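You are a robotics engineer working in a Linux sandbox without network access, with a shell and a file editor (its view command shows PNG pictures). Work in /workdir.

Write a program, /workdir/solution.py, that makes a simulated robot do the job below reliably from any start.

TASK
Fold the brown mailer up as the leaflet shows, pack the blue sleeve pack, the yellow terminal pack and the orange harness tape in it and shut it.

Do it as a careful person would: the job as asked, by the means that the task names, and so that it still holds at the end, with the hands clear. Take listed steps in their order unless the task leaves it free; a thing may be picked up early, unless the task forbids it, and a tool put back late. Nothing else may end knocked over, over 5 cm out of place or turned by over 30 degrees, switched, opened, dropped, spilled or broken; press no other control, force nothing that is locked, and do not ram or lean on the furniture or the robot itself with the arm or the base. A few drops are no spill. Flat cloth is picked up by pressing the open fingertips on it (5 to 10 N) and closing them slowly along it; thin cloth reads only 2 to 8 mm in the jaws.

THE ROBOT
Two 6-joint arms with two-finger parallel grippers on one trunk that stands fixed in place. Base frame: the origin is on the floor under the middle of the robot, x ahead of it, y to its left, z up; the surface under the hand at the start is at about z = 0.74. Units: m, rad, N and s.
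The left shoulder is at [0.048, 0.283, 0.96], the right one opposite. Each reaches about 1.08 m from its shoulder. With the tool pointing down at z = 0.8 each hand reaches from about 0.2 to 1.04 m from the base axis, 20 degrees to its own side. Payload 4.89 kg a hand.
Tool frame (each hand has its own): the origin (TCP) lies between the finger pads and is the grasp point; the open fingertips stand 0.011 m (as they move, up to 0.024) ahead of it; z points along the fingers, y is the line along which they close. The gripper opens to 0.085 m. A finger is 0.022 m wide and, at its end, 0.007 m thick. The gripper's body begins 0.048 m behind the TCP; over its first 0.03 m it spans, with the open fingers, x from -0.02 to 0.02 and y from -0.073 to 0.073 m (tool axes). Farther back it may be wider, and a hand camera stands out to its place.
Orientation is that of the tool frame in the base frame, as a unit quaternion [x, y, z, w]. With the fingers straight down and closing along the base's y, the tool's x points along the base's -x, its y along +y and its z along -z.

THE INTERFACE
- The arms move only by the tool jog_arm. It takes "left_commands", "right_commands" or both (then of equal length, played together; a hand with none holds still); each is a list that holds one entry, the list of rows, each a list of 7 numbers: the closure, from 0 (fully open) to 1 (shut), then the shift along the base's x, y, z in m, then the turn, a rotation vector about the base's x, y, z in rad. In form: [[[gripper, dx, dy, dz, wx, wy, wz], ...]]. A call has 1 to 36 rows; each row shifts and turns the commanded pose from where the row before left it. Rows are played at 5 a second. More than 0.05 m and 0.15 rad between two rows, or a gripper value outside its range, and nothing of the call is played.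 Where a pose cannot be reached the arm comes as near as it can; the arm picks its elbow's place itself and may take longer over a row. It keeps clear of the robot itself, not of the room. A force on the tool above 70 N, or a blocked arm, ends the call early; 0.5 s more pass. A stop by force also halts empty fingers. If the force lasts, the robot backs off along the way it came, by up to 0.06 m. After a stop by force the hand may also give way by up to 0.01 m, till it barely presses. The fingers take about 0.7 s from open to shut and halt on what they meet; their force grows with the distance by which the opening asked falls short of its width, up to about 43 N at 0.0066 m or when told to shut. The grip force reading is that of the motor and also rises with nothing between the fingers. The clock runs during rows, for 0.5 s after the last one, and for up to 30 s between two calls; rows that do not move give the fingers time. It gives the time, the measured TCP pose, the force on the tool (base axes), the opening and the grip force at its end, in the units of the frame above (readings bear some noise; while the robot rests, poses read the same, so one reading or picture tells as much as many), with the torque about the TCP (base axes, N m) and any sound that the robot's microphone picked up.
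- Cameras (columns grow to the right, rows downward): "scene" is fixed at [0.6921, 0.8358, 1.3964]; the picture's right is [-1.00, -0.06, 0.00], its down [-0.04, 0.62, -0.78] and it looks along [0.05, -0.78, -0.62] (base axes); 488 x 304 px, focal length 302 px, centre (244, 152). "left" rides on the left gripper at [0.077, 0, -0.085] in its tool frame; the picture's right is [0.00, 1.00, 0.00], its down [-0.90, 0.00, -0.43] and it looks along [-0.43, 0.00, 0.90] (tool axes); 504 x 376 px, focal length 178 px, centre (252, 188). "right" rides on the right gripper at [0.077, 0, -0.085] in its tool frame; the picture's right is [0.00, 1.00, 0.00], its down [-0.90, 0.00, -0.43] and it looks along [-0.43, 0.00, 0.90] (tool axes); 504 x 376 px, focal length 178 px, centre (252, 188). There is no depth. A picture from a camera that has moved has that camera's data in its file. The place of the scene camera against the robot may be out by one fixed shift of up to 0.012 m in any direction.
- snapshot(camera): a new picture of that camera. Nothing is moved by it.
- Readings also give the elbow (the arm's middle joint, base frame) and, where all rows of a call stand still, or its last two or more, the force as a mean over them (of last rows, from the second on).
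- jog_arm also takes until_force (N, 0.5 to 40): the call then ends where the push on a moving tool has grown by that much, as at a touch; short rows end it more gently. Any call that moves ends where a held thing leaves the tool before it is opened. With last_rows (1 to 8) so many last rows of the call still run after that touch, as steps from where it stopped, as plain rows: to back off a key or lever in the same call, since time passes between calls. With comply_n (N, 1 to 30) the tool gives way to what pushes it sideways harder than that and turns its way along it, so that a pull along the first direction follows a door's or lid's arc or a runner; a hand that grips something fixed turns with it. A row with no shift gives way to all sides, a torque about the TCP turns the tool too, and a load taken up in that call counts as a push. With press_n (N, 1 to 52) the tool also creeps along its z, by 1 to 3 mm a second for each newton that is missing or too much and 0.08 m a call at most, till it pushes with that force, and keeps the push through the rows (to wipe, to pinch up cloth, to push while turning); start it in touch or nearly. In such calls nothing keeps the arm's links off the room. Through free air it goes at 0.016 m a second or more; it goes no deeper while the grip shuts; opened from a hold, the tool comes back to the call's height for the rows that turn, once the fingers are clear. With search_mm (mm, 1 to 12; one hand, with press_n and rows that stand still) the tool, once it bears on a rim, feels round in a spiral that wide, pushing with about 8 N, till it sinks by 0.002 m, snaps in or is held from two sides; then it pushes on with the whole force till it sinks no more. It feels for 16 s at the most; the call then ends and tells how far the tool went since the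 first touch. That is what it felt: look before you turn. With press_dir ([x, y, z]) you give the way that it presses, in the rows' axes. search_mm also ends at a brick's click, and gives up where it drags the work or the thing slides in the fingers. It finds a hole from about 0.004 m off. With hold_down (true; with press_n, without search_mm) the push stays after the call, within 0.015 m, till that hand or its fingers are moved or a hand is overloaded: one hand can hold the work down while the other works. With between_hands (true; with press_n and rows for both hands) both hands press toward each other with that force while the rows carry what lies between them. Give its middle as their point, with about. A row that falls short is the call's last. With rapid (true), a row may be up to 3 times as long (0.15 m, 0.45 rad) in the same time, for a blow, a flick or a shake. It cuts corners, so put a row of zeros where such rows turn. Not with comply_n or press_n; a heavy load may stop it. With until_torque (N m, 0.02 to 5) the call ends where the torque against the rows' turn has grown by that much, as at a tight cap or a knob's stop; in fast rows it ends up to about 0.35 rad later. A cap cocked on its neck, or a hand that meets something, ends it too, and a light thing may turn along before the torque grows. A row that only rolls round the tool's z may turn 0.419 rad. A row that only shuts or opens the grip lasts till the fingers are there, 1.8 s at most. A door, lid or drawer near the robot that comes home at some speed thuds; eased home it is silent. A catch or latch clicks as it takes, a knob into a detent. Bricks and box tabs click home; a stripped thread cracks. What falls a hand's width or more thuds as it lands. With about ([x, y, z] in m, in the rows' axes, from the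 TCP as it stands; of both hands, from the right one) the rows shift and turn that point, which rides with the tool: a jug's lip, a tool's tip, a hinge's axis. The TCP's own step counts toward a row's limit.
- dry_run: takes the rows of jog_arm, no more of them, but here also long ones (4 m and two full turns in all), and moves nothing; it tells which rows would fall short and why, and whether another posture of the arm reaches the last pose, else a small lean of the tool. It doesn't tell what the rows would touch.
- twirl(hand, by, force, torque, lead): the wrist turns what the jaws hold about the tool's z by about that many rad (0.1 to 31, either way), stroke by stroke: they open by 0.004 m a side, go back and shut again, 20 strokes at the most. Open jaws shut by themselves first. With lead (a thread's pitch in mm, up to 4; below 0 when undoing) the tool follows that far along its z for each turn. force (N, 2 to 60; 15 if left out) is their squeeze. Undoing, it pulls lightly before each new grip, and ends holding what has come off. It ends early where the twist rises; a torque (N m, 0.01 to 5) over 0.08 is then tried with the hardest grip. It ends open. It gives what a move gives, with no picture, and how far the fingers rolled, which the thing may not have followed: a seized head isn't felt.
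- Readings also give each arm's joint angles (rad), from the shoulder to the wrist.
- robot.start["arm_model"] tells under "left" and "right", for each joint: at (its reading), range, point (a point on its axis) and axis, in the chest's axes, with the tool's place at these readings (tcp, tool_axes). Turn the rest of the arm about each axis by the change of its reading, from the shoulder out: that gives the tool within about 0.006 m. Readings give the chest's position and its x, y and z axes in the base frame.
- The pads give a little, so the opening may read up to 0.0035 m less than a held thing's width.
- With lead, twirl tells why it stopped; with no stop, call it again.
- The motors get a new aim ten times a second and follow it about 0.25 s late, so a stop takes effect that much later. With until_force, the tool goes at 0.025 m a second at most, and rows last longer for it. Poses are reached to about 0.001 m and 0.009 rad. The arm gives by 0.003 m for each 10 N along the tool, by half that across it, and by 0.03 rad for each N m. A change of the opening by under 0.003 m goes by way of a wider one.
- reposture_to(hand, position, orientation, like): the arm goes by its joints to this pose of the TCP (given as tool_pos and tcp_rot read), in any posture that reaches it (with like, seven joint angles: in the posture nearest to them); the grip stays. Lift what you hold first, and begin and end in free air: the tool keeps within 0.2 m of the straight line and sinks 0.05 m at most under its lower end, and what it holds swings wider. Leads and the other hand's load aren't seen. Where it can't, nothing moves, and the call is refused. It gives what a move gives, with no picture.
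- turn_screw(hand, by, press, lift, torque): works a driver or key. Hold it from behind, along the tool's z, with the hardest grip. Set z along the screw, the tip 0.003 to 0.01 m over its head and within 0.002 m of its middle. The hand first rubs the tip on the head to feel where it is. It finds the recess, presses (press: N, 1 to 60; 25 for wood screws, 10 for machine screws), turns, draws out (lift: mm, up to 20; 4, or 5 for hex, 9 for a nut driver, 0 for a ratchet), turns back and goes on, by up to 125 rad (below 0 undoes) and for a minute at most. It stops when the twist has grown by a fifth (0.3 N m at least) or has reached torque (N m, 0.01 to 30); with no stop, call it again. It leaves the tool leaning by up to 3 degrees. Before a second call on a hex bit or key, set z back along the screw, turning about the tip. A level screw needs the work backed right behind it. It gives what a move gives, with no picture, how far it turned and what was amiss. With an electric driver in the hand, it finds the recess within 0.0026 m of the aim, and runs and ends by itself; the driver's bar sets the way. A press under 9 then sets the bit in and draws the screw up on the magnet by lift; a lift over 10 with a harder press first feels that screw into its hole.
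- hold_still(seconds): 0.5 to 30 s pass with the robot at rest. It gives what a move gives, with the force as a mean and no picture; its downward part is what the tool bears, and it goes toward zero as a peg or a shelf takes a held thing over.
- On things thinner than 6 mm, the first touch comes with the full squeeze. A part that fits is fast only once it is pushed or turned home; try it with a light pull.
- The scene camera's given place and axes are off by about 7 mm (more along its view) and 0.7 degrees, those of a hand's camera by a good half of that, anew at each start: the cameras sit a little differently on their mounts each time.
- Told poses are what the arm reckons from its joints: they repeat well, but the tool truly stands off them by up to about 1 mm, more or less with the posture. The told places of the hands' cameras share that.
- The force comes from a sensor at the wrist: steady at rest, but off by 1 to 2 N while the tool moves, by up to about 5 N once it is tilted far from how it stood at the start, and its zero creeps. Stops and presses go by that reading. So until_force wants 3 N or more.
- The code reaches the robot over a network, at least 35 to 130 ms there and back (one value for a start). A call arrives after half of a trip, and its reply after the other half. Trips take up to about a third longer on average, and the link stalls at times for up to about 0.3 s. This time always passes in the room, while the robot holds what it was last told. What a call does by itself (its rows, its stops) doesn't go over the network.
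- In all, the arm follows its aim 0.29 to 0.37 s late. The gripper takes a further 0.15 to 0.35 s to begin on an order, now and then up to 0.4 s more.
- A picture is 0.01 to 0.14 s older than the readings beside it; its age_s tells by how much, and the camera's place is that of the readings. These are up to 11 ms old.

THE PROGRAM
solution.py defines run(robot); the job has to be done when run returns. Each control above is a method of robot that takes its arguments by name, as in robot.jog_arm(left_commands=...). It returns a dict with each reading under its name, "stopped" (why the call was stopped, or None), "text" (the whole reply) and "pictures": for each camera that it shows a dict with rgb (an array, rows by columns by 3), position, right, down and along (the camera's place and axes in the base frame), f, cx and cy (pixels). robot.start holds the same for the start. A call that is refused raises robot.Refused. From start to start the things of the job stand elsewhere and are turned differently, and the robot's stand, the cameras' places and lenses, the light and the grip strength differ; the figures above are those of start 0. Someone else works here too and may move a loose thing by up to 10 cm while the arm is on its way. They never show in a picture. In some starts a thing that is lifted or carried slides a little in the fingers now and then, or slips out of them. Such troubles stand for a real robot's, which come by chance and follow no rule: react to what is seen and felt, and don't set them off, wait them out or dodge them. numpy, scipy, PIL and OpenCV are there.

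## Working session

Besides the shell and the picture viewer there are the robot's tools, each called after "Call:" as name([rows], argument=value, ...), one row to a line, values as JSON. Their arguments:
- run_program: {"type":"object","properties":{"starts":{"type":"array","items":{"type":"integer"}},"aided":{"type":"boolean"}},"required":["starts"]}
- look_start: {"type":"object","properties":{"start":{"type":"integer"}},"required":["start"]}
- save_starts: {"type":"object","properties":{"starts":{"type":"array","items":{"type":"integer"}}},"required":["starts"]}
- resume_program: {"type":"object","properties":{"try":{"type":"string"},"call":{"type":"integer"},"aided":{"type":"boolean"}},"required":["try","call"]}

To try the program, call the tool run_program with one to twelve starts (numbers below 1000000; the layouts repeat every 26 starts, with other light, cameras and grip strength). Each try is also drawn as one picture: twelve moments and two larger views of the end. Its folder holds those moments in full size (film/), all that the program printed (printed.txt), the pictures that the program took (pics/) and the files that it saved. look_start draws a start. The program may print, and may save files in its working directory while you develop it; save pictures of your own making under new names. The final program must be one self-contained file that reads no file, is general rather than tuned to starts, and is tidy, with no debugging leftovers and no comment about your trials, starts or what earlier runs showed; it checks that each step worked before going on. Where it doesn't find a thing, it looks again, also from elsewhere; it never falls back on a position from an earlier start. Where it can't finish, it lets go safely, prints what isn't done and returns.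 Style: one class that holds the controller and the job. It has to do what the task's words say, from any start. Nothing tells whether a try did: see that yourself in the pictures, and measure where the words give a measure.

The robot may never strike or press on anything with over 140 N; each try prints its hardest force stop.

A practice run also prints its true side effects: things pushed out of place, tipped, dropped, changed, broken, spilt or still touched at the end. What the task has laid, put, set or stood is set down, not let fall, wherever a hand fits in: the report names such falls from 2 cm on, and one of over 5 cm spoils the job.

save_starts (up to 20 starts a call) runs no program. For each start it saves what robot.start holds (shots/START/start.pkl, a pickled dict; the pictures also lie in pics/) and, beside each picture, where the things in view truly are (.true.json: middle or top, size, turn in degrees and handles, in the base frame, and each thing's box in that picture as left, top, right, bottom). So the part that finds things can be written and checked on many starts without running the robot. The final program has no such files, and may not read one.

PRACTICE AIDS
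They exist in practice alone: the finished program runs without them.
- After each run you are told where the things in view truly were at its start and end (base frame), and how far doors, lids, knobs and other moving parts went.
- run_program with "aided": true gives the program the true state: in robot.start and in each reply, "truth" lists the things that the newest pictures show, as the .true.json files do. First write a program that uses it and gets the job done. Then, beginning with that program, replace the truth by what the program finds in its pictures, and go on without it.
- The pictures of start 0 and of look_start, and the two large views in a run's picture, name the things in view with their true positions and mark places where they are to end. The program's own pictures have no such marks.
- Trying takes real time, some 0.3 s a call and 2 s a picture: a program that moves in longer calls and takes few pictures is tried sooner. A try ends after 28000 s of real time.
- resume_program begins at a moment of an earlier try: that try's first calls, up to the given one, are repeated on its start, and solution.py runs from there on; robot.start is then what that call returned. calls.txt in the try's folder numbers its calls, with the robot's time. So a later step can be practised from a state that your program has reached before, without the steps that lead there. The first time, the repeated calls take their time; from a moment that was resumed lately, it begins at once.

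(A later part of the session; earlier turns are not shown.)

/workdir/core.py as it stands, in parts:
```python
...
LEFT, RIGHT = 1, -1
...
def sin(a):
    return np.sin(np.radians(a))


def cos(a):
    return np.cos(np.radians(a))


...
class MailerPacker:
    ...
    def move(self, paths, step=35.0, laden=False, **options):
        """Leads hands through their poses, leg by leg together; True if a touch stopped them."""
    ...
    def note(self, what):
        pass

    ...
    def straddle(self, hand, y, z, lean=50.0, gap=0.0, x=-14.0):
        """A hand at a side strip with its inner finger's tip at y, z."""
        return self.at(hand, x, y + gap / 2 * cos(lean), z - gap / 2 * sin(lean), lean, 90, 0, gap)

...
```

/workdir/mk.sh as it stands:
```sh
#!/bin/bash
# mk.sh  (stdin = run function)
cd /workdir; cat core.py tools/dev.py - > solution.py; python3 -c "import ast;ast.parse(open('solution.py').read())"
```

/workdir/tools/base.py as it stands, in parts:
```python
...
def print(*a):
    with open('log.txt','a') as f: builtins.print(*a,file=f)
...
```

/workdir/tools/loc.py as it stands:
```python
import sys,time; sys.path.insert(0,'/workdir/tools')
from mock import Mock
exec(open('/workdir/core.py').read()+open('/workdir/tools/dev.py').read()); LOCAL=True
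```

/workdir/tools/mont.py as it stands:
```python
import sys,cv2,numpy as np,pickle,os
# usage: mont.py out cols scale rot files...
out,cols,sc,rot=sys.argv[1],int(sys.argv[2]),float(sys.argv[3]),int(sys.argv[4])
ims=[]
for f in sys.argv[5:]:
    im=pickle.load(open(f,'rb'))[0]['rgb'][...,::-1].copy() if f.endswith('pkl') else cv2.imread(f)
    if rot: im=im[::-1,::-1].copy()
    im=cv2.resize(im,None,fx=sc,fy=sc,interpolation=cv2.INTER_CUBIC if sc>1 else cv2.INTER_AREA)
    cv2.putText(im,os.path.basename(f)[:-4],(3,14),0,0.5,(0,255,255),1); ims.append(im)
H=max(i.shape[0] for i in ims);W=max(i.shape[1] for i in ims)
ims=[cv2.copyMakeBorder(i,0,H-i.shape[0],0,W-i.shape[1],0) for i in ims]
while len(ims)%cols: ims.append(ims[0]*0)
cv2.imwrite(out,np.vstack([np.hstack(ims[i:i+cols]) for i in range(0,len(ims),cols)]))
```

```bash
cd /workdir && sed -n 830,1072p core.py
```

```text
    def straddle(self, hand, y, z, lean=50.0, gap=0.0, x=-14.0):
        """A hand at a side strip with its inner finger's tip at y, z."""
        return self.at(hand, x, y + gap / 2 * cos(lean), z - gap / 2 * sin(lean), lean, 90, 0, gap)

    def raise_side(self, b):
        """Tips the mailer up to get a finger under a side strip, and creases the outer wall."""
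        a = -b
        down, hinge = self.aim[a], self.world(51.5, 0, 0)
        tipping = turn(yawed(self.box[2])[:, 1], 17)
        tipped = Pose(hinge + tipping @ (down.tip - hinge), tipping @ down.axes, 0.0)
        under = lambda angle: self.straddle(b, 102 + 120 * cos(angle), 120 * sin(angle), x=-30)
        self.move({b: [self.straddle(b, 280, 70, x=-30), self.straddle(b, 262, 12, x=-30)], a: [down, tipped]})
        self.note("tipped")
        self.move({b: [self.straddle(b, 230, 12, x=-30), under(10), under(15)], a: [tipped, tipped, down]}, step=12)
        self.note("under")
        self.move({b: [under(angle) for angle in range(20, 101, 10)]}, step=15)
        self.note("side up")
        self.move({b: [under(angle) for angle in range(90, 19, -10)] + [self.straddle(b, 270, 40)]}, step=25)
        self.note("side released")

    def roll_side(self, b):
        def backed(z, lean, gap, y=96.0):
            """The outer finger's tip against the outer wall."""
            return self.at(b, -14, y - gap / 2 * cos(lean), z + gap / 2 * sin(lean), lean, 90, 0, gap)
        rise = [self.straddle(b, 102 + 122 * cos(a), 122 * sin(a), np.interp(a, (20, 60), (50, 35)), np.interp(a, (20, 60), (0, 54))) for a in (7, *range(15, 91, 5))]
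        over = [self.straddle(b, 93 + 50 * cos(a) + 9 * sin(a), 73 + 50 * sin(a) - 3 * cos(a), 35 - (a - 90) / 9, 54) for a in range(100, 181, 10)]
        self.clicks = 0
        self.move({b: [self.straddle(b, 280, 50), self.straddle(b, 260, 14)]})
        self.move({b: rise}, step=12)
        self.note("risen")
        self.move({b: over}, step=10)
        self.note("over")
        self.move({b: [backed(50, 12, 50), backed(44, 0, 44), backed(36, 0, 36), backed(26, 2, 32), backed(20, 1, 28, 95.5)]}, step=4)
        self.note("down")
        self.move({b: [backed(20, 2, 24, 95), backed(21, 3, 20, 95), backed(22, 3, 16, 95), backed(23, 2, 13, 95)]}, step=2)
        self.seat_tab(b)

    def seat_tab(self, b):
        """Squeezes the rolled wall, so that its tab lies over the slot, and pushes it down till it clicks."""
        def wall(z, gap, y=89.8):
            return self.at(b, -14, y, z, gap=gap)
        for gap in (7, 8, 5, 8.5, 6):
            self.move({b: [wall(23, gap)] * 6}, step=2)
            self.note("squeezed")
            self.move({b: [wall(18, gap)] * 3}, step=1.5)
            self.note("seated")
            self.move({b: [wall(20, 18)] * 3 + [wall(88, 18), wall(88, 0, 88), wall(88, 0, 88), wall(80, 0, 88)]})
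            self.move({b: [self.aim[b]] * 14}, press_n=13)
            self.note("pressed")
            self.unhold(b)
            if self.clicks:
                self.move({b: [self.at(b, -60, 150, 130, 15), self.resting(b)]})
                self.note("rolled")
                return
            self.move({b: [wall(100, 30, 82), wall(80, 30, 82), wall(23, 30, 81), wall(23, 13, 88.5)]}, step=6)
        raise Failed("the %s tab did not click home" % NAME[b])

    def fold_sides(self):
        self.take_front(LEFT)
        self.push_home()
        self.fold_ears(RIGHT)
        self.take_front(RIGHT)
        self.fold_ears(LEFT)
        self.raise_side(LEFT)
        self.square_back_wall(LEFT)
        self.roll_side(LEFT)
        self.take_front(LEFT)
        self.raise_side(RIGHT)
        self.square_back_wall(RIGHT)
        self.roll_side(RIGHT)
        self.move({LEFT: [self.on_front(LEFT, gap=30)] * 3 + [self.on_front(LEFT, 100, 30), self.beside(LEFT)]})
        self.holder = None
        self.move({hand: [self.resting(hand)] for hand in NAME})

    # ---------------------------------------------------------------- shutting

    def fold_flap(self, b):
        """Starts the flap's crease in the jaws, since the lid's would give first, then presses it over."""
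        hinge = self.world(50, 0, 172)
        def pinch(angle, reach, gap):
            pose, turning = self.at(b, 50, 25 + (reach - 33) * 0.45, 172 + reach, 25, 90, -90, gap), turn(yawed(self.box[2])[:, 1], -angle)
            return Pose(hinge + turning @ (pose.tip - hinge), turning @ pose.axes, gap)
        def on_flap(angle, reach=46.0):
            off = np.interp(angle, (30, 90, 120, 165), (10, 2, 4, 8))
            pose = self.at(b, 50 - reach * sin(angle) + off * cos(angle), 25, 172 + reach * cos(angle) + off * sin(angle), 10)
            leaning = turn(yawed(self.box[2])[:, 1], np.interp(angle, (20, 90, 150), (15, -5, -42)))
            return self.within_reach(b, pose._replace(axes=leaning @ pose.axes))
        wide = lambda y, z: self.at(b, 58, y, z, 25, 90, -90, 75)
        self.move({b: [self.at(b, 0, 200, 260, 25, 90, -90, 40), wide(48, 257), wide(25, 207)]})
        self.pinch(b, pinch(0, 33, 0), 1)
        self.note("flap pinched")
        self.move({b: [pinch(angle, 33, 0) for angle in range(5, 76, 5)]})
        self.note("flap bent")
        self.move({b: [pinch(55, 33, 0), pinch(40, 33, 0), pinch(30, 33, 30), pinch(30, 33, 30), pinch(30, 90, 30), on_flap(5, 85), on_flap(5)]})
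        self.note("flap free")
        self.move({b: [on_flap(angle, np.interp(angle, (30, 90, 130), (50, 40, 46))) for angle in range(20, 121, 10)] + [on_flap(120)] * 2}, step=8)
        self.note("flap pressed")
        self.move({b: [on_flap(angle) for angle in range(100, 19, -20)] + [on_flap(20, 75), self.at(b, 20, 200, 240, 25, 90, -60)]}, step=20)
        self.note("flap done")

    def fold_wing(self, b):
        def sweep(angle, radius=42.0):
            off = np.interp(angle, (90, 170, 180), (13, 7, 3))
            toward = np.interp(angle, (0, 90, 150), (70, 120, 160))
            return self.at(b, 51.5 - radius * sin(angle) + off * cos(angle), 82 + radius * cos(angle) + off * sin(angle), 115,
                           np.interp(angle, (0, 120), (45, 60)), toward, toward - 180)
        for _ in range(2):
            self.move({b: [self.at(b, 40, 230, 150, 40, 80, -100), sweep(-25, 100), sweep(-25)]})
            self.move({b: [sweep(angle) for angle in range(-15, 181, 10)] + [sweep(180)] * 4}, step=8)
            self.note("wing pressed")
            self.move({b: [sweep(angle) for angle in range(160, 59, -20)] + [sweep(30, 130)]}, step=15)
            if self.shows(self.look_at_side(b), BLANK, (53, 57), (112 * b, 128 * b), 128) < 0.5:
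                return
        raise Failed("the %s wing still stands out" % NAME[b])

    def on_side(self, hand, back=0.0, gap=0.0):
        return self.at(hand, -8 - back * sin(45), 89.8, 61 + back * cos(45), 45, 180, 0, gap)

    def take_side(self, hand):
        """Takes a side wall in the jaws, with the hand leant clear of the flap and the wings."""
        self.move({hand: [self.at(hand, -70, 150, 110, 45, 170, -10, 30), self.on_side(hand, 50, 30), self.on_side(hand, 0, 30)]})
        self.pinch(hand, self.on_side(hand), 3)
        self.move({hand: [self.on_side(hand)] * 6}, press_n=12, press_dir=DOWN, hold_down=True)
        self.pressing.add(hand)
        self.note("side taken")

    def leave_side(self, hand):
        self.move({hand: [self.shifted(hand, z=3)] + [self.shifted(hand, z=3)._replace(gap=22.0)] * 3 + [self.on_side(hand, 60, 22)]})
        self.pressing.discard(hand)
        self.move({hand: [self.at(hand, -70, 190, 120, 45, 150, -30)]})

    def hold_side(self, hand, x=0.0):
        """Presses on a side wall's top, clear of the lid."""
        on_top = lambda z: self.at(hand, x, 91, z, 45, 90, 0)
        self.move({hand: [self.at(hand, x, 170, 110, 45, 90, 0), on_top(95), on_top(84)]})
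        self.move({hand: [on_top(81)] * 8}, press_n=25, press_dir=DOWN, hold_down=True)
        self.pressing.add(hand)
        self.note("side held")

    def feel_front(self, b):
        """Touches the foot of the front wall, since the flap must pass just behind that wall."""
        above = self.at_front(b, -100, 110, 60)
        self.move({b: [above, self.at_front(b, -85, 20, 0), self.at_front(b, -72, 14, 0)]})
        if not self.move({b: [self.at_front(b, -48, 14, 0)]}, step=1.5, until_force=4.5):
            raise Failed("the front wall was not felt")
        self.note("front felt")
        self.box = np.array([*self.world(self.local(self.measured(b).tip)[0] + 61.5, 0, 0)[:2], self.box[2]])
        self.move({b: [self.at_front(b, -85, 20, 0), above, self.beside(b)]})

    def shut_lid(self, b):
        """Leads the lid down with a finger behind it and one on the flap, till the flap is well inside."""
        def astride(rear, z, gap):
            return self.at(b, rear - gap / 2, 0, z, 10, 90, -90, gap)
        def cage(lid, gap=46.0):
            ridge = np.array([51.5 - 99.6 * sin(lid), 72.3 + 99.6 * cos(lid)])
            slope = np.interp(lid, (0, 40, 55, 70), (64, 22, 5, 5))
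            depth = (gap - 1.5 / cos(lid) - 1.5 / cos(slope)) / (sin(lid) / cos(lid) + sin(slope) / cos(slope))
            return astride(ridge[0] + (depth * sin(lid) + 1.5) / cos(lid), ridge[1] - depth, gap)
        self.move({b: [self.at(b, 30, 220, 240, 30, 90, -90), astride(118, 240, 58), astride(118, 210, 58)]})
        self.move({b: [astride(90, 202, 58), astride(84, 185, 58), astride(82, 163, 58), astride(53, 162, 46)] + [cage(0)] * 6}, step=6)
        for angles in ((5, 10, 15, 20), (25, 30, 35, 40), (45, 50, 55), (60, 65, 70)):
            self.move({b: [cage(angle) for angle in angles]}, step=5)
            self.note("caged %d" % angles[-1])
            if self.force(b)[2] > 22:
                raise Failed("the lid does not go down")
        self.move({b: [astride(0, 88, OPEN), astride(-5, 80, OPEN), astride(-15, 77, OPEN)]}, step=3)
        self.note("lid down")
        self.move({b: [astride(-25, 77, OPEN)] * 15}, press_n=12, press_dir=DOWN)
        self.note("lid pressed")
        if self.local(self.measured(b).tip)[2] > 75:
            raise Failed("the flap has not gone in")
        self.unhold(b)

    def square_front_wall(self, b):
        """Pushes the front wall upright again; the flap leans it outward as it goes in."""
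        self.move({b: [self.at_front(b, -100, 110, 0), self.at_front(b, -85, 55, 0)]})
        self.move({b: [self.at_front(b, -60, 55, 0)] * 3}, step=4)
        self.note("front squared")
        self.move({b: [self.at_front(b, -90, 55, 0), self.at_front(b, -100, 110, 60), self.beside(b)]})

    def is_shut(self, hand):
        """Looks across the mailer from one side: no card may show above its rim."""
        self.move({hand: [self.at(hand, -130, 220, 150, 30, 90, -90)]})
        return self.shows(self.look([hand]), BLANK, (-45, 10), (-80 * hand, -80 * hand), 84) < 0.1

    def shut(self):
        self.look_into_tray(LEFT)
        self.take_side(LEFT)
        self.fold_flap(RIGHT)
        self.fold_wing(RIGHT)
        self.take_side(RIGHT)
        self.leave_side(LEFT)
        self.fold_wing(LEFT)
        self.leave_side(RIGHT)
        self.hold_side(RIGHT)
        self.feel_front(LEFT)
        self.shut_lid(LEFT)
        self.square_front_wall(LEFT)
        self.unhold(RIGHT)
        self.move({RIGHT: [self.shifted(RIGHT, z=40), self.resting(RIGHT)]})
        if not self.is_shut(LEFT):
            raise Failed("the lid does not stay down")
        self.move({LEFT: [self.resting(LEFT)]})
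        self.note("shut")

    # ---------------------------------------------------------------- the job

    def let_go(self):
        """Sets down what is carried, opens the jaws and draws both hands back along their fingers."""
        for hand in NAME:
            try:
                self.settle()
                self.resync(hand)
                if self.measured(hand).gap > max(self.aim[hand].gap + 3, 35):
                    self.move({hand: [self.shifted(hand, z=self.table_z + 3 - self.aim[hand].tip[2])]}, step=4, until_force=4)
                opened = self.aim[hand]._replace(gap=min(self.measured(hand).gap + 10, OPEN))
                self.move({hand: [opened] * 4 + [opened._replace(tip=opened.tip - 100 * opened.axes[:, 2])]}, step=10)
            except (Failed, self.robot.Refused) as trouble:
                print("The %s hand could not be drawn back: %s" % (NAME[hand], trouble))

    def work(self):
        steps = [("find the blank and the contents", self.survey),
                 ("lay the blank ready", self.place_blank),
                 ("lift the lid off the table", self.lift_lid),
                 ("raise the front wall", self.raise_front_wall),
                 ("raise the back wall", self.raise_back_wall),
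                 ("fold the ears in and roll the sides over them", self.fold_sides),
                 *(("pack the " + item.name, partial(self.pack, item, 3 + 16 * level)) for level, item in enumerate(ITEMS)),
                 ("shut the mailer", self.shut)]
        while steps:
            try:
                steps[0][1]()
            except (Failed, self.robot.Refused) as trouble:
                self.note("failed %s" % trouble)
                self.let_go()
                print("Stopped: %s. Not done: %s." % (trouble, "; ".join(name for name, _ in steps)))
                return
            del steps[0]
        print("The mailer is folded, packed and shut.")


def run(robot):
    MailerPacker(robot).work()
```

```bash
cd /workdir && cat f.sh; grep -E "^\[(9[1-9]|100|12[0-9])\]" runs/036_start75/log.txt | cut -c1-420; ls runs/036_start75 | head -30; ls runs/036_start75/film; cat tools/dev.py
```

```text
#!/bin/bash
sed -e 's/floor\/[LR] pad. [0-9]*,* *//g' -e 's/ g0.0//g' -e 's/-0\b/0/g' | grep -v '^ *| *$' | cut -c1-${1:-230}
[91] tipped: L(-30,262,12 g0.0 F1,-2,2) R(-33,-48,73 g2.9 F1,-1,-1) bw=66 fw=89 lfe=91 rbe=85 rfe=91 | d 3.0,3.2,0.2 t18
[92] under: L(-30,218,31 g0.0 F0,-1,1) R(-51,-48,46 g2.9 F2,-2,1) bw=67 fw=90 lbe=88 lfe=91 liw=-8 low=29 rbe=85 rfe=91 | d -0.2,2.0,-0.1 t1
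[93] side up: L(-30,81,118 g0.0 F1,-0,3) R(-51,-48,45 g2.9 F1,-2,1) bw=67 fw=90 lbe=90 lfe=91 liw=14 low=90 lwt=9 rbe=85 rfe=91 | d -0.4,2.4,-0.2 t1
[94] side released: L(-13,270,41 g0.0 F0,-2,2) R(-51,-48,46 g2.9 F1,-2,2) bw=67 fw=90 lfe=91 liw=2 rbe=85 rfe=91 | d -0.4,2.3,-0.2 t1
[96] back squared: L(59,31,50 g0.0 F1,-1,0) R(-51,-48,45 g2.9 F1,-1,1) bw=92 fw=90 lbe=88 lfe=91 low=42 rbe=85 rfe=91 | d -0.6,2.4,-0.0 t1
[97] squared: L(101,280,80 g0.0 F1,-2,2) R(-51,-48,46 g2.9 F2,-1,1) bw=85 fw=90 lfe=91 liw=2 rbe=85 rfe=91 | d -0.7,2.3,0.1 t1
[99] risen: L(-13,124,107 g53.5 F1,-1,2) R(-51,-48,45 g2.9 F1,-2,1) bw=85 fw=90 lbe=89 lfe=91 liw=6 low=86 lwt=4 rbe=85 rfe=91 | d -0.6,2.4,-0.0 t1
[100] over: L(-13,70,67 g54.7 F0,5,6) R(-51,-48,45 g2.9 F1,-4,-0) fw=90 lbe=91 lfe=92 liw=26 low=90 lwt=61 rbe=85 rfe=91 | d -0.6,1.6,-0.2 t1
[120] tipped: L(-33,48,73 g2.9 F-1,-1,-1) R(-30,-262,11 g0.0 F3,-2,-1) bw=85 fw=91 lbe=89 lfe=90 liw=86 low=90 lwt=94 | d 4.3,2.5,0.3 t16
[121] under: L(-50,48,46 g3.1 F1,1,3) R(-30,-218,31 g0.0 F3,-3,-2) bw=85 fw=91 lbe=89 lfe=90 liw=86 low=90 lwt=94 riw=8 row=14 rwt=8 | d 1.6,3.8,0.5 t1
[122] side up: L(-50,48,45 g2.9 F1,0,2) R(-30,-82,118 g0.0 F2,-3,-2) fw=90 lbe=89 lfe=90 liw=86 low=90 lwt=94 rfe=91 riw=7 row=90 rwt=8 | d 1.6,3.4,0.4 
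[123] side released: L(-50,48,45 g2.9 F0,0,3) R(-14,-270,40 g0.0 F3,-2,-2) bw=85 fw=90 lbe=89 lfe=90 liw=86 low=90 lwt=94 | d 1.6,3.5,0.4 
[125] back squared: L(-51,48,45 g2.9 F-2,0,3) R(59,-30,50 g0.0 F5,-0,-3) bw=91 fw=90 lbe=90 lfe=90 liw=86 low=90 lwt=94 l=2 rbe=86 row=40 | d 0.6,3.0,-0.1 
[126] squared: L(-51,48,45 g2.9 F1,-0,2) R(100,-280,80 g0.0 F2,-1,-2) bw=91 fw=90 lbe=90 lfe=90 liw=86 low=90 lwt=94 rfe=91 | d 0.7,3.2,0.1 
[128] risen: L(-50,48,45 g2.9 F-0,-0,4) R(-14,-124,107 g55.9 F2,-2,-1) fw=90 lbe=90 lfe=90 liw=86 low=90 lwt=93 rfe=91 riw=2 row=56 rwt=2 | d 1.4,3.0,0.5 t1
[129] over: L(-51,49,45 g3.1 F1,2,-0) R(-11,-74,87 g54.7 F-7,-18,47) fw=90 lfe=90 liw=86 low=90 lwt=93 rbe=99 rfe=117 riw=-27 row=91 rwt=7 | d 1.6,5.0,0.5 
calls.txt
film
film.png
log.txt
p003_left.pkl
p004_right.pkl
p007_left.pkl
p008_right.pkl
p011_left.pkl
p012_right.pkl
p016_left.pkl
p017_right.pkl
p025_left.pkl
p026_right.pkl
p037_left.pkl
p053_left.pkl
p077_right.pkl
p089_left.pkl
pics
printed.txt
s004.state
s013.state
s017.state
s019.state
s020.state
s026.state
s028.state
s033.state
s034.state
s037.state
00_0s.png
01_18s.png
02_39s.png
03_70s.png
04_98s.png
05_116s.png
06_144s.png
07_173s.png
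08_204s.png
09_258s.png
10_308s.png
11_362s.png


import pickle, builtins
np.set_printoptions(precision=1, suppress=True, linewidth=200)
LOCAL = DRY = False
def log(*a):
    if LOCAL: builtins.print(*a)
    else:
        with open('log.txt', 'a') as f: builtins.print(*a, file=f)
PIV = {'': ('centre', 0, 0), ' left outer wall': ('pivot', 0, 93.2), ' right outer wall': ('pivot', 0, -93.2), ' front wall': ('pivot', -51.5, 0), ' back wall': ('pivot', 51.5, 0)}
def things(r):
    t = r.get('truth') or []
    return {a['name']: a for a in (t['things'] if isinstance(t, dict) else t)}
def truebox(r):
    T = things(r); A = []; B = []
    if 'brown mailer' not in T: return None
    for n, (k, x, y) in PIV.items():
        if 'brown mailer' + n in T: A.append(complex(x, y)); B.append(1000 * complex(*T['brown mailer' + n][k][:2]))
    A = np.array(A); B = np.array(B); r = np.sum((B - B.mean()) * np.conj(A - A.mean())) + 4000 * np.exp(1j * np.radians(T['brown mailer']['yaw'] + 90)); r /= abs(r); c = B.mean() - r * A.mean()
    return np.array([c.real, c.imag, np.degrees(np.angle(r))])
class Spy:
    def __init__(s, r): s.r = r; s.n = 0; s.start = r.start; s.Refused = r.Refused; s.last = r.start; s.read = r.start
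    def __getattr__(s, k):
        def call(**kw):
            if DRY and k == 'jog_arm':
                s.n += 1; log('   dry', s.r.dry_run(**{a: b for a, b in kw.items() if 'commands' in a})['text'][:600])
            s.n += 1; r = getattr(s.r, k)(**kw); s.last = r
            if 'chest axes' in r['text']:
                s.read = r
                extra = [l for l in r['text'].split('\n') if l.strip() and not l.startswith(('left_', 'right_', 'chest', 't:', 'left joints', 'right joints'))]
                if extra: log('   >> %d' % s.n, ' | '.join(extra).replace("the force on the tool changed by as much as was asked; the commanded pose now lies on the row's line, as far along as the tool got", 'touch')[:300])
            for key in r:
                if key not in s.start and not key.startswith(('left', 'right', 'taken', 'truth', 'stopped', 'heard')): log('   >> %d' % s.n, key, r[key])
            if k == 'snapshot':
                pickle.dump((r['pictures'][kw['camera']], {a: b for a, b in s.read.items() if a not in ('pictures', 'truth')}, r.get('truth')), open('p%03d_%s.pkl' % (s.n, kw['camera']), 'wb'))
            return r
        return call
class Dev(MailerPacker):
    snaps = {}; fine = ()
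    def __init__(s, robot):
        s.raw = robot
        if 'left_tool_pos' not in robot.start: robot.start.update(robot.hold_still(seconds=0.5))
        super().__init__(Spy(robot))
    def note(s, what):
        if not LOCAL:
            pickle.dump({k: ({h: tuple(p) for h, p in v.items()} if k == 'aim' else v) for k, v in s.__dict__.items() if k not in ('robot', 'raw', 'reading', 'last_fit', 'snaps')}, open('s%03d.state' % s.robot.n, 'wb'))
            for c in s.snaps.get(what, ()): s.robot.snapshot(camera=c)
        T = things(s.robot.last); m = T.get('brown mailer'); tb = truebox(s.robot.last)
        ab = lambda n: ''.join(w[0] for w in n.split()[2:])
        f = lambda v: ','.join('%.0f' % x for x in v)
        log(f'[{s.robot.n}] {what}:', *[f'{NAME[h][0].upper()}({f(s.local(s.measured(h).tip))} g{s.measured(h).gap:.1f} F{f(s.force(h))})' for h in NAME],
            ' '.join(f"{ab(n)}={t['now']:.{1 if ab(n) in s.fine else 0}f}" for n, t in sorted(T.items()) if abs(t.get('now', 0)) > 1.5), '| d', '%.1f,%.1f,%.1f' % (*(tb - s.box)[:2], wrapped(tb[2] - s.box[2])) if m else '', 't%d' % m['tilt'] if m and m['tilt'] else '')
        if what.split()[0] in ('hover', 'gripped', 'low', 'down', 'let', 'packed', 'shut', 'failed', 'held'):
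            log('      ', *[f"{n[0]}({f(s.local(1000 * np.array(t['centre'])))} {wrapped(2 * (t['yaw'] - s.box[2])) / 2:.0f}deg t{t['tilt']})" for n, t in T.items() if 'pack' in n or 'tape' in n])
        if LOCAL: log(s.raw.report()); s.raw.shot(what)
    def move(s, paths, *a, **k):
        r = None
        try: r = super().move(paths, *a, **k)
        finally:
          for h in paths:
            m = s.measured(h); e = tcp(m) - tcp(paths[h][-1]); w = np.degrees(Rotation.from_matrix(m.axes @ paths[h][-1].axes.T).magnitude())
            if (np.linalg.norm(e) > 9 or w > 3) and not r and 'press_n' not in k and h not in s.pressing: log(f'   !! {s.robot.n} {NAME[h]} off', e, '%.1f deg' % w, s.force(h), np.degrees(s.reading[NAME[h] + '_joint angles']).round())
        return r
    def restore(s, blob, model):
        s.__dict__.update(pickle.loads(blob)); s.aim = {h: Pose(*p) for h, p in s.aim.items()}; s.robot.start = dict(s.robot.start, arm_model=model)
        s.reading = s.robot.hold_still(seconds=0.5); s.robot.start['chest position'] = s.reading['chest position']
class Aided(Dev):
    def relocate(s, *a, **k):
        s.box = truebox(s.robot.last)
    def look(s, *a): return None
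    def shows(s, *a): return 0
```

```bash
cd /workdir && for d in runs/036_*; do echo $d; grep -E "tipped:|under:|risen:" $d/log.txt | sed -E 's/^\[([0-9]+)\] ([a-z]+):.*(liw=[-0-9]+).*(low=[-0-9]+).*/& /' | python3 -c "
import sys,re
for l in sys.stdin:
    m=re.match(r'\[(\d+)\] (\w+)',l)
    print('   ',m.group(2),' '.join(re.findall(r'(?:liw|low|lwt|riw|row|rwt)=[-\d]+',l)), l.split('|')[-1].strip())
"; done
```

```text
runs/036_start52
    tipped  d 3.0,-0.4,-0.2 t17
    under liw=8 low=15 lwt=9 d 1.4,-1.0,-0.5 t1
    risen liw=3 low=86 lwt=4 d 1.4,-0.4,-0.4
    tipped liw=87 low=90 lwt=93 d 2.4,-0.0,0.3 t16
    under liw=87 low=90 lwt=93 riw=8 row=14 rwt=9 d 0.2,0.8,0.5 t1
    risen liw=87 low=90 lwt=92 riw=4 row=86 rwt=4 d -0.4,0.4,0.2
runs/036_start69
    tipped  d 3.0,1.6,0.1 t17
    under liw=7 low=16 lwt=8 d 1.4,0.0,-0.2 t1
    risen liw=3 low=87 lwt=4 d 0.8,0.8,0.0
    tipped liw=85 low=90 lwt=95 d 3.0,0.9,0.0 t17
    under liw=85 low=90 lwt=94 riw=8 row=14 rwt=8 d 1.4,2.0,0.2 t1
    risen liw=85 low=90 lwt=94 riw=4 row=86 rwt=4 d 0.9,1.3,0.0
runs/036_start70
    tipped  d 3.2,-0.4,-0.2 t18
    under liw=8 low=15 lwt=9 d 1.4,-2.0,-0.3 t1
    risen liw=3 low=86 lwt=4 d 0.8,-1.4,0.0 t1
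    tipped liw=89 low=90 lwt=90 d 3.6,-1.8,0.4 t16
    under liw=89 low=90 lwt=90 riw=7 row=13 rwt=7 d 1.8,-1.2,0.7 t2
    risen liw=89 low=90 lwt=90 riw=4 row=85 rwt=4 d 1.6,-1.3,0.4 t1
runs/036_start71
    tipped  d 3.0,-1.4,-0.1 t17
    under liw=8 low=15 lwt=9 d 0.2,-2.0,0.0 t1
    risen liw=3 low=86 lwt=4 d -0.2,-1.6,0.1 t1
    tipped liw=89 low=90 lwt=90 d 3.6,-2.0,0.2 t17
    under liw=89 low=90 lwt=90 riw=8 row=15 rwt=9 d 0.8,-0.4,0.1 t1
    risen liw=89 low=90 lwt=90 riw=4 row=86 rwt=5 d 0.4,-1.1,-0.2
runs/036_start72
    tipped  d 4.4,1.2,0.0 t17
    under liw=8 low=16 lwt=8 d 3.2,-0.4,-0.7 t1
    risen liw=3 low=87 lwt=4 d 1.8,0.2,-0.2 t1
    tipped liw=85 low=90 lwt=94 d 2.1,1.0,-0.1 t17
    under liw=85 low=90 lwt=94 riw=8 row=14 rwt=8 d -0.0,1.6,0.3 t1
    risen liw=85 low=90 lwt=94 riw=4 row=85 rwt=4 d -0.5,1.0,0.0
runs/036_start73
    tipped  d 3.2,4.8,0.0 t17
    under liw=8 low=16 lwt=8 d 0.8,1.2,-0.3 t1
    risen liw=3 low=88 lwt=4 d -0.0,2.0,0.0 t1
    tipped liw=87 low=90 lwt=93 d 3.5,2.7,0.3 t17
    under liw=87 low=90 lwt=93 riw=8 row=14 rwt=8 d 1.0,3.4,0.5 t1
    risen liw=87 low=90 lwt=92 riw=3 row=85 rwt=4 d 0.3,3.0,0.0
runs/036_start74
    tipped  d 2.8,0.2,-0.2 t18
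    under liw=8 low=15 lwt=9 d 0.4,-0.8,0.0 t1
    risen liw=4 low=86 lwt=4 d -0.2,-1.0,0.0 t1
    tipped liw=87 low=90 lwt=93 d 3.4,-1.5,0.6 t16
    under liw=87 low=90 lwt=92 riw=7 row=14 rwt=8 d 1.0,-1.0,0.2 t1
    risen liw=87 low=90 lwt=92 riw=4 row=86 rwt=4 d 0.5,-1.0,0.0 t1
runs/036_start75
    tipped  d 3.0,3.2,0.2 t18
    under liw=-8 low=29 d -0.2,2.0,-0.1 t1
    risen liw=6 low=86 lwt=4 d -0.6,2.4,-0.0 t1
    tipped liw=86 low=90 lwt=94 d 4.3,2.5,0.3 t16
    under liw=86 low=90 lwt=94 riw=8 row=14 rwt=8 d 1.6,3.8,0.5 t1
    risen liw=86 low=90 lwt=93 riw=2 row=56 rwt=2 d 1.4,3.0,0.5 t1
runs/036_start76
    tipped  d 3.4,-1.2,0.2 t17
    under liw=8 low=15 lwt=9 d 1.4,-1.8,-0.4 t1
    risen liw=3 low=86 lwt=4 d 0.6,-1.0,0.3
    tipped liw=89 low=90 lwt=91 d 2.4,-0.8,0.1 t17
    under liw=89 low=90 lwt=90 riw=8 row=15 rwt=9 d -0.4,1.0,0.3 t1
    risen liw=89 low=90 lwt=90 riw=3 row=86 rwt=4 d -0.6,0.7,0.2 t1
runs/036_start77
    tipped  d 2.4,-1.0,0.0 t17
    under liw=8 low=15 lwt=8 d 0.6,-1.8,0.0 t1
    risen liw=4 low=86 lwt=4 d 0.6,-1.0,0.0 t1
    tipped liw=90 low=90 lwt=90 d 3.3,-1.5,0.4 t17
    under liw=90 low=90 lwt=90 riw=8 row=15 rwt=9 d 0.6,-0.6,0.5 t1
    risen liw=90 low=90 lwt=90 riw=4 row=86 rwt=5 d 0.0,-0.9,0.2
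runs/036_start80
    tipped  d 2.0,1.0,0.4 t17
    under liw=8 low=14 lwt=8 d 0.4,-1.0,-0.2
    risen liw=3 low=86 lwt=4 d -0.6,-0.4,0.3
    tipped liw=87 low=90 lwt=92 d 4.4,-0.3,0.3 t16
    under liw=88 low=90 lwt=92 riw=8 row=15 rwt=9 d 2.4,0.6,0.9 t1
    risen liw=88 low=90 lwt=92 riw=4 row=86 rwt=5 d 1.9,0.0,0.0
runs/036_start81
    tipped  d 4.0,-0.2,0.0 t17
    under liw=8 low=15 lwt=8 d 1.6,-1.8,-0.3 t1
    risen liw=3 low=86 lwt=4 d 1.2,-1.6,-0.1 t1
    tipped liw=87 low=90 lwt=92 d 3.3,-1.0,0.1 t17
    under liw=87 low=90 lwt=92 riw=8 row=15 rwt=8 d 0.4,-0.2,0.3 t1
    risen liw=87 low=90 lwt=92 riw=4 row=86 rwt=4 d -0.1,-0.3,-0.0
```

```bash
cd /workdir && cat rs.sh; sed -n '120,132p' runs/036_start75/calls.txt | cut -c1-300; ls runs/036_start75/pics | tail -40; ls runs/036_start75/*.state | tail -12; for d in runs/03[46]_*; do grep -E "risen:" $d/log.txt | grep -oE "g5[0-9.]+" | tr '\n' ' '; done
```

```text
#!/bin/bash
# rs.sh RUN CALL  (stdin = statements on j) -> solution.py for resume_program
cd /workdir; python3 -c "
import sys,pickle,textwrap
print('def run(robot):\n    j=Dev(robot); j.restore(%r,%r)\n    try:'%(open('runs/$1/s%03d.state'%$2,'rb').read(),pickle.load(open('shots/0/start.pkl','rb'))['arm_model']))
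print(textwrap.indent(sys.stdin.read(),' '*8)); print('    except Failed as e: log(\"FAILED\",e); j.note(\"failed\"); j.robot.snapshot(camera=\"scene\")')" | ./mk.sh
120 316.5 s jog_arm
121 318.9 s jog_arm
122 323.1 s jog_arm
123 325.9 s jog_arm
124 330.9 s jog_arm
125 333.1 s jog_arm
126 336.3 s jog_arm
127 339.0 s jog_arm
128 344.5 s jog_arm
129 347.0 s jog_arm
130 349.6 s jog_arm
131 350.7 s hold_still
132 354.8 s jog_arm
000_left.json
000_left.png
000_right.json
000_right.png
000_scene.json
000_scene.png
003_left.json
003_left.png
004_right.json
004_right.png
008_left.json
008_left.png
009_right.json
009_right.png
013_left.json
013_left.png
014_right.json
014_right.png
020_left.json
020_left.png
021_right.json
021_right.png
031_left.json
031_left.png
032_right.json
032_right.png
046_left.json
046_left.png
068_left.json
068_left.png
101_right.json
101_right.png
116_left.json
116_left.png
runs/036_start75/s113.state
runs/036_start75/s116.state
runs/036_start75/s119.state
runs/036_start75/s120.state
runs/036_start75/s121.state
runs/036_start75/s122.state
runs/036_start75/s123.state
runs/036_start75/s125.state
runs/036_start75/s126.state
runs/036_start75/s128.state
runs/036_start75/s129.state
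runs/036_start75/s130.state
g54.3 g53.6 g53.7 g54.3 g54.0 g54.0 g54.4 g54.0 g53.9 g53.9 g53.9 g54.5 g53.6 g54.0 g53.6 g53.6 g54.5 g54.5 g54.0 g54.0 g54.0 g54.0 g53.8 g54.2 g53.6 g54.5 g54.5 g54.1 g54.1 g54.1 g53.9 g53.9 g54.3 g54.3 g53.9 g54.2 g53.6 g53.6 g53.5 g55.9 g54.3 g54.3 g54.3 g54.3 g54.2 g53.8 g54.3 g54.3 
```

```bash
cd /workdir && ./rs.sh 036_start75 126 <<'E'
b=RIGHT; self=j
rise = [self.straddle(b, 102 + 122 * cos(a), 122 * sin(a), np.interp(a, (20, 60), (50, 35)), np.interp(a, (20, 60), (0, 54))) for a in (7, *range(15, 91, 5))]
self.move({b: [self.straddle(b, 280, 50), self.straddle(b, 260, 14)]})
self.note("ready")
self.move({b: rise}, step=12)
self.note("risen")
j.robot.snapshot(camera="scene"); j.robot.snapshot(camera="right"); j.robot.snapshot(camera="left")
E
```

```text
(no output)
```

Call:
resume_program(try="036_start75", call=126, aided=true)

```text
start 75: the program ran to its end; ended at 346 s after 6 calls; force stops 0; side effects: kit box front is still touched; kit box right inner is still touched; picture: runs/037_start75/film.png
truly, at the start (base frame, m): brown mailer middle [0.729, 0.012, 0.741], turned -79.0 degrees; blue sleeve pack middle [0.847, 0.343, 0.748], turned 155.0 degrees; brown mailer inside top [0.733, 0.012, 0.743], turned -79.0 degrees; yellow terminal pack middle [0.785, -0.329, 0.748], turned 106.0 degrees; orange harness tape middle [0.894, -0.223, 0.748], turned 169.0 degrees; brown mailer left front ear middle [0.625, 0.107, 0.741], turned to -0.0 degrees (shut 90.0, open 0.0); brown mailer left inner wall middle [0.692, 0.214, 0.741], turned to -0.0 degrees (shut 90.0, open 0.0); brown mailer left wall top middle [0.699, 0.177, 0.741], turned to -0.0 degrees (shut 90.0, open 0.0); brown mailer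 left outer wall middle [0.706, 0.138, 0.741], turned to -0.0 degrees (shut 90.0, open 0.0); brown mailer front wall middle [0.644, -0.004, 0.741], turned to 0.0 degrees (shut 90.0, open 0.0); brown mailer right front ear middle [0.666, -0.115, 0.741], turned to -0.0 degrees (shut 90.0, open 0.0); brown mailer right inner wall middle [0.767, -0.191, 0.741], turned to -0.0 degrees (shut 90.0, open 0.0); brown mailer left back ear middle [0.793, 0.138, 0.741], turned to 0.0 degrees (shut 90.0, open 0.0); brown mailer right wall top middle [0.76, -0.153, 0.741], turned to -0.0 degrees (shut 90.0, open 0.0); brown mailer right outer wall middle [0.753, -0.115, 0.741], turned to -0.0 degrees (shut 90.0, open 0.0); brown mailer back wall middle [0.815, 0.028, 0.741], turned to -0.0 degrees (shut 90.0, open 0.0)
truly, at the end (base frame, m): brown mailer middle [0.662, 0.003, 0.744], turned -89.0 degrees; blue sleeve pack middle [0.847, 0.343, 0.748], turned 155.0 degrees; brown mailer inside top [0.666, 0.003, 0.745], turned -89.0 degrees; yellow terminal pack middle [0.785, -0.329, 0.748], turned 106.0 degrees; orange harness tape middle [0.894, -0.223, 0.748], turned 169.0 degrees; brown mailer right inner wall middle [0.664, -0.149, 0.842], turned to 1.8 degrees (shut 90.0, open 0.0); brown mailer right wall top middle [0.664, -0.131, 0.809], turned to 2.0 degrees (shut 90.0, open 0.0); brown mailer front wall middle [0.61, 0.003, 0.779], turned to 89.8 degrees (shut 90.0, open 0.0); brown mailer left wall top middle [0.66, 0.095, 0.812], turned to 93.3 degrees (shut 90.0, open 0.0); brown mailer left inner wall middle [0.66, 0.09, 0.778], turned to 86.1 degrees (shut 90.0, open 0.0); brown mailer left outer wall middle [0.66, 0.097, 0.777], turned to 89.6 degrees (shut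 90.0, open 0.0); brown mailer right lid wing middle [0.712, -0.102, 0.866], turned to 1.2 degrees (shut 90.0, open 0.0); brown mailer right outer wall middle [0.663, -0.11, 0.776], turned to 55.9 degrees (shut 90.0, open 0.0); brown mailer right front ear middle [0.634, -0.086, 0.78], turned to 91.2 degrees (shut 90.0, open 0.0); brown mailer right back ear middle [0.691, -0.087, 0.779], turned to 87.3 degrees (shut 90.0, open 0.0); brown mailer back wall middle [0.712, 0.005, 0.779], turned to 90.9 degrees (shut 90.0, open 0.0)
truly, parts that move: brown mailer left front ear turns from 90 (shut) to 0 (open) degrees: -0 at the start, -19.7 to 172 on the way, 89.5 at the end; brown mailer left inner wall turns from 90 (shut) to 0 (open) degrees: -0 at the start, -8.5 to 111.5 on the way, 86.1 at the end; brown mailer left wall top turns from 90 (shut) to 0 (open) degrees: -0 at the start, -1.3 to 96.2 on the way, 93.3 at the end; brown mailer left outer wall turns from 90 (shut) to 0 (open) degrees: -0 at the start, -0 to 90.4 on the way, 89.6 at the end; brown mailer front wall turns from 90 (shut) to 0 (open) degrees: 0 at the start, -1 to 143.9 on the way, 89.8 at the end; brown mailer right front ear turns from 90 (shut) to 0 (open) degrees: -0 at the start, -19.7 to 172 on the way, 91.2 at the end; brown mailer right inner wall turns from 90 (shut) to 0 (open) degrees: -0 at the start, -0 to 7.6 on the way, 1.8 at the end; brown mailer left back ear turns from 90 (shut) to 0 (open) degrees: 0 at the start, -21.5 to 164.5 on the way, 89.5 at the end
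```

```bash
cd /workdir && cat runs/037_start75/log.txt | ./f.sh; ls runs/037_start75/film runs/037_start75/pics
```

```text
[2] ready: L(-51,48,45 g2.9 F0,-1,2) R(-15,-260,14 F2,-2,-1) bw=91 fw=90 lbe=90 lfe=90 liw=86 low=90 lwt=93 | d 1.4,3.0,0.5 
[3] risen: L(-51,48,46 g3.1 F-1,0,4) R(-15,-124,106 g55.2 F2,-2,-2) fw=90 lbe=90 lfe=90 liw=86 low=90 lwt=93 rfe=91 riw=2 row=56 rwt=2 | d 1.6,3.0,0.5 t1
runs/037_start75/film:
00_0s.png
01_18s.png
02_44s.png
03_70s.png
04_98s.png
05_116s.png
06_151s.png
07_184s.png
08_218s.png
09_258s.png
10_326s.png
11_346s.png

runs/037_start75/pics:
165_scene.json
165_scene.png
166_right.json
166_right.png
167_left.json
167_left.png
```

View /workdir/runs/037_start75/film.png

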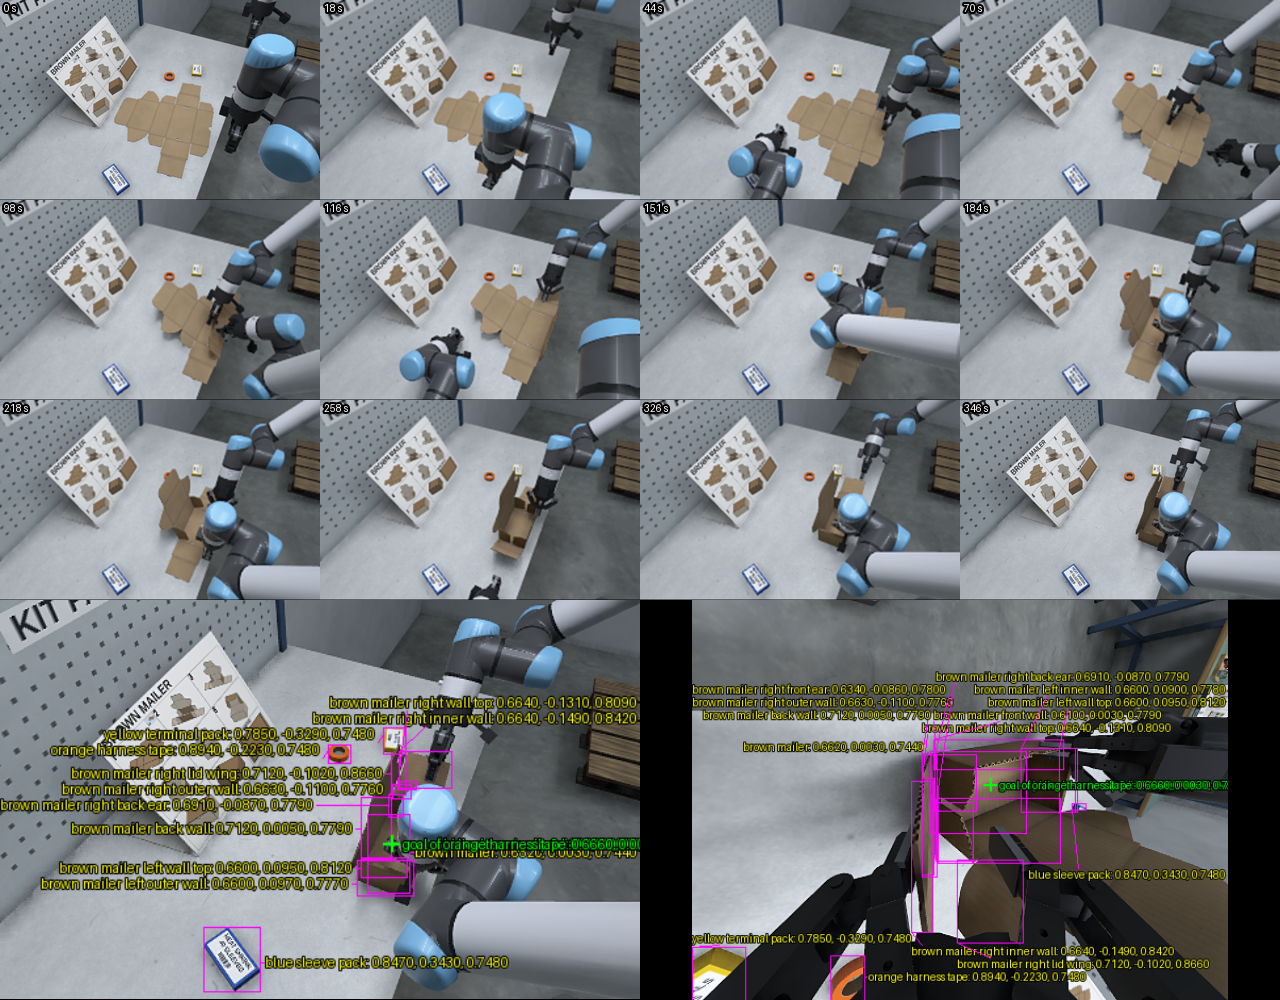

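```bash
cd /workdir && python3 tools/mont.py v/a.png 1 2 0 runs/037_start75/pics/166_right.png; sed -n 1,60p t1.py
```

```text
exec(open('/workdir/tools/loc.py').read())
r=Mock(box=(0.59,0,0),edge=.565); r.preset(fw=(85,147),bw=(85,147)); j=Aided(r); j.relocate(); t=time.time()
try:
    j.move({h:[j.beside(h)] for h in NAME}); j.fold_sides(); j.pinch_side(LEFT,8)
except Failed as e: print(e); j.note('failed')
r.frames=r.frames[-20:]
r.save('v/a.png'); print(time.time()-t,r.t)
```

View /workdir/v/a.png

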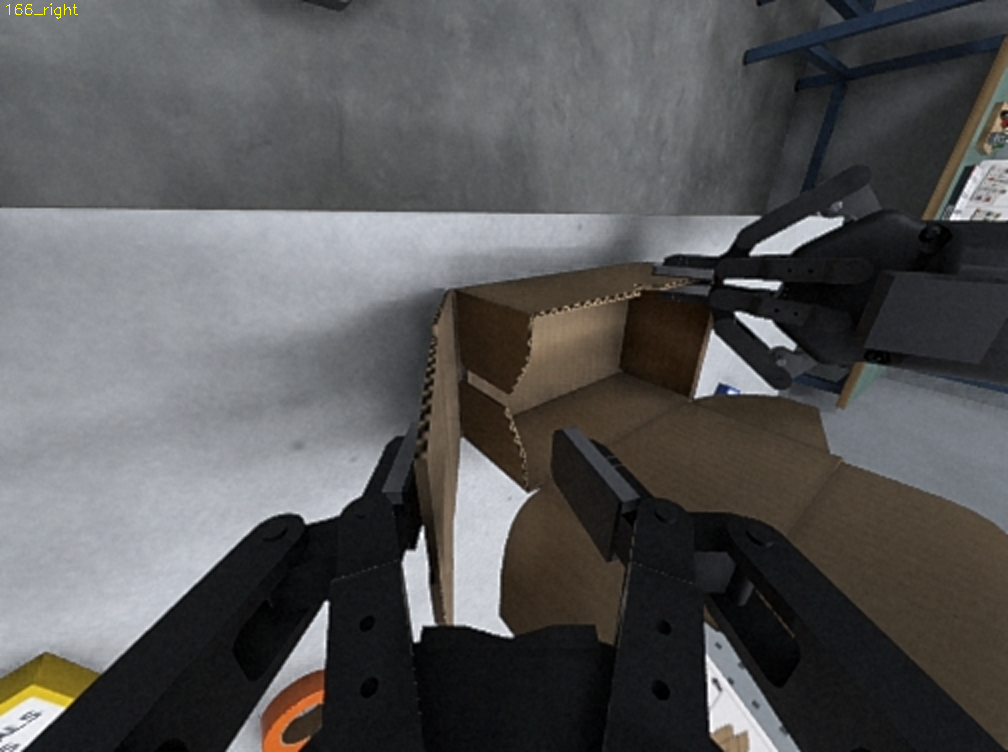

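```bash
cd /workdir && ./rs.sh 036_start75 126 <<'E'
b=RIGHT; self=j
A=(7, *range(15, 91, 5))
rise = [self.straddle(b, 102 + 122 * cos(a), 122 * sin(a), np.interp(a, (20, 60), (50, 35)), np.interp(a, (20, 60), (0, 54))) for a in A]
self.move({b: [self.straddle(b, 280, 50), self.straddle(b, 260, 14)]})
self.note("ready")
self.move({b: rise[:4]}, step=12)
for a,p in zip(A[4:],rise[4:]):
    self.move({b: [p]}, step=12)
    j.robot.snapshot(camera="right"); self.note("rise %d"%a)
E
```

```text
(no output)
```

Call:
resume_program(try="036_start75", call=126, aided=true)

```text
start 75: the program ran to its end; ended at 361 s after 29 calls; force stops 0; side effects: kit box front is still touched; kit box right inner is still touched; picture: runs/038_start75/film.png
truly, at the start (base frame, m): brown mailer middle [0.729, 0.012, 0.741], turned -79.0 degrees; blue sleeve pack middle [0.847, 0.343, 0.748], turned 155.0 degrees; brown mailer inside top [0.733, 0.012, 0.743], turned -79.0 degrees; yellow terminal pack middle [0.785, -0.329, 0.748], turned 106.0 degrees; orange harness tape middle [0.894, -0.223, 0.748], turned 169.0 degrees; brown mailer left front ear middle [0.625, 0.107, 0.741], turned to -0.0 degrees (shut 90.0, open 0.0); brown mailer left inner wall middle [0.692, 0.214, 0.741], turned to -0.0 degrees (shut 90.0, open 0.0); brown mailer left wall top middle [0.699, 0.177, 0.741], turned to -0.0 degrees (shut 90.0, open 0.0); brown mailer left outer wall middle [0.706, 0.138, 0.741], turned to -0.0 degrees (shut 90.0, open 0.0); brown mailer front wall middle [0.644, -0.004, 0.741], turned to 0.0 degrees (shut 90.0, open 0.0); brown mailer right front ear middle [0.666, -0.115, 0.741], turned to -0.0 degrees (shut 90.0, open 0.0); brown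 mailer right inner wall middle [0.767, -0.191, 0.741], turned to -0.0 degrees (shut 90.0, open 0.0); brown mailer left back ear middle [0.793, 0.138, 0.741], turned to 0.0 degrees (shut 90.0, open 0.0); brown mailer right wall top middle [0.76, -0.153, 0.741], turned to -0.0 degrees (shut 90.0, open 0.0); brown mailer right outer wall middle [0.753, -0.115, 0.741], turned to -0.0 degrees (shut 90.0, open 0.0); brown mailer back wall middle [0.815, 0.028, 0.741], turned to -0.0 degrees (shut 90.0, open 0.0)
truly, at the end (base frame, m): brown mailer middle [0.662, 0.004, 0.741], turned -89.0 degrees; blue sleeve pack middle [0.847, 0.343, 0.748], turned 155.0 degrees; brown mailer inside top [0.666, 0.004, 0.743], turned -89.0 degrees; yellow terminal pack middle [0.785, -0.329, 0.748], turned 106.0 degrees; orange harness tape middle [0.894, -0.223, 0.748], turned 169.0 degrees; brown mailer right inner wall middle [0.664, -0.124, 0.847], turned to 10.8 degrees (shut 90.0, open 0.0); brown mailer right wall top middle [0.664, -0.121, 0.809], turned to 11.1 degrees (shut 90.0, open 0.0); brown mailer front wall middle [0.61, 0.003, 0.777], turned to 89.8 degrees (shut 90.0, open 0.0); brown mailer left wall top middle [0.66, 0.094, 0.812], turned to 93.4 degrees (shut 90.0, open 0.0); brown mailer left inner wall middle [0.66, 0.09, 0.777], turned to 86.0 degrees (shut 90.0, open 0.0); brown mailer left outer wall middle [0.66, 0.097, 0.777], turned to 89.6 degrees (shut 90.0, open 0.0); brown mailer right lid wing middle [0.712, -0.104, 0.862], turned to 0.3 degrees (shut 90.0, open 0.0); brown mailer right outer wall middle [0.663, -0.105, 0.774], turned to 64.7 degrees (shut 90.0, open 0.0); brown mailer right front ear middle [0.634, -0.086, 0.776], turned to 91.2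 degrees (shut 90.0, open 0.0); brown mailer right back ear middle [0.691, -0.086, 0.775], turned to 88.0 degrees (shut 90.0, open 0.0); brown mailer back wall middle [0.712, 0.005, 0.777], turned to 91.0 degrees (shut 90.0, open 0.0)
truly, parts that move: brown mailer left front ear turns from 90 (shut) to 0 (open) degrees: -0 at the start, -0 to -0 on the way, -0 at the end; brown mailer left inner wall turns from 90 (shut) to 0 (open) degrees: -0 at the start, -0 to 86 on the way, 86 at the end; brown mailer left wall top turns from 90 (shut) to 0 (open) degrees: -0 at the start, -0 to 93.5 on the way, 93.4 at the end; brown mailer left outer wall turns from 90 (shut) to 0 (open) degrees: -0 at the start, -0 to 89.6 on the way, 89.6 at the end; brown mailer front wall turns from 90 (shut) to 0 (open) degrees: 0 at the start, 0 to 90.6 on the way, 89.8 at the end; brown mailer right front ear turns from 90 (shut) to 0 (open) degrees: -0 at the start, -0 to 91.2 on the way, 91.2 at the end; brown mailer right inner wall turns from 90 (shut) to 0 (open) degrees: -0 at the start, -0 to 11.6 on the way, 10.8 at the end; brown mailer left back ear turns from 90 (shut) to 0 (open) degrees: 0 at the start, 0 to 0 on the way, 0 at the end
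```

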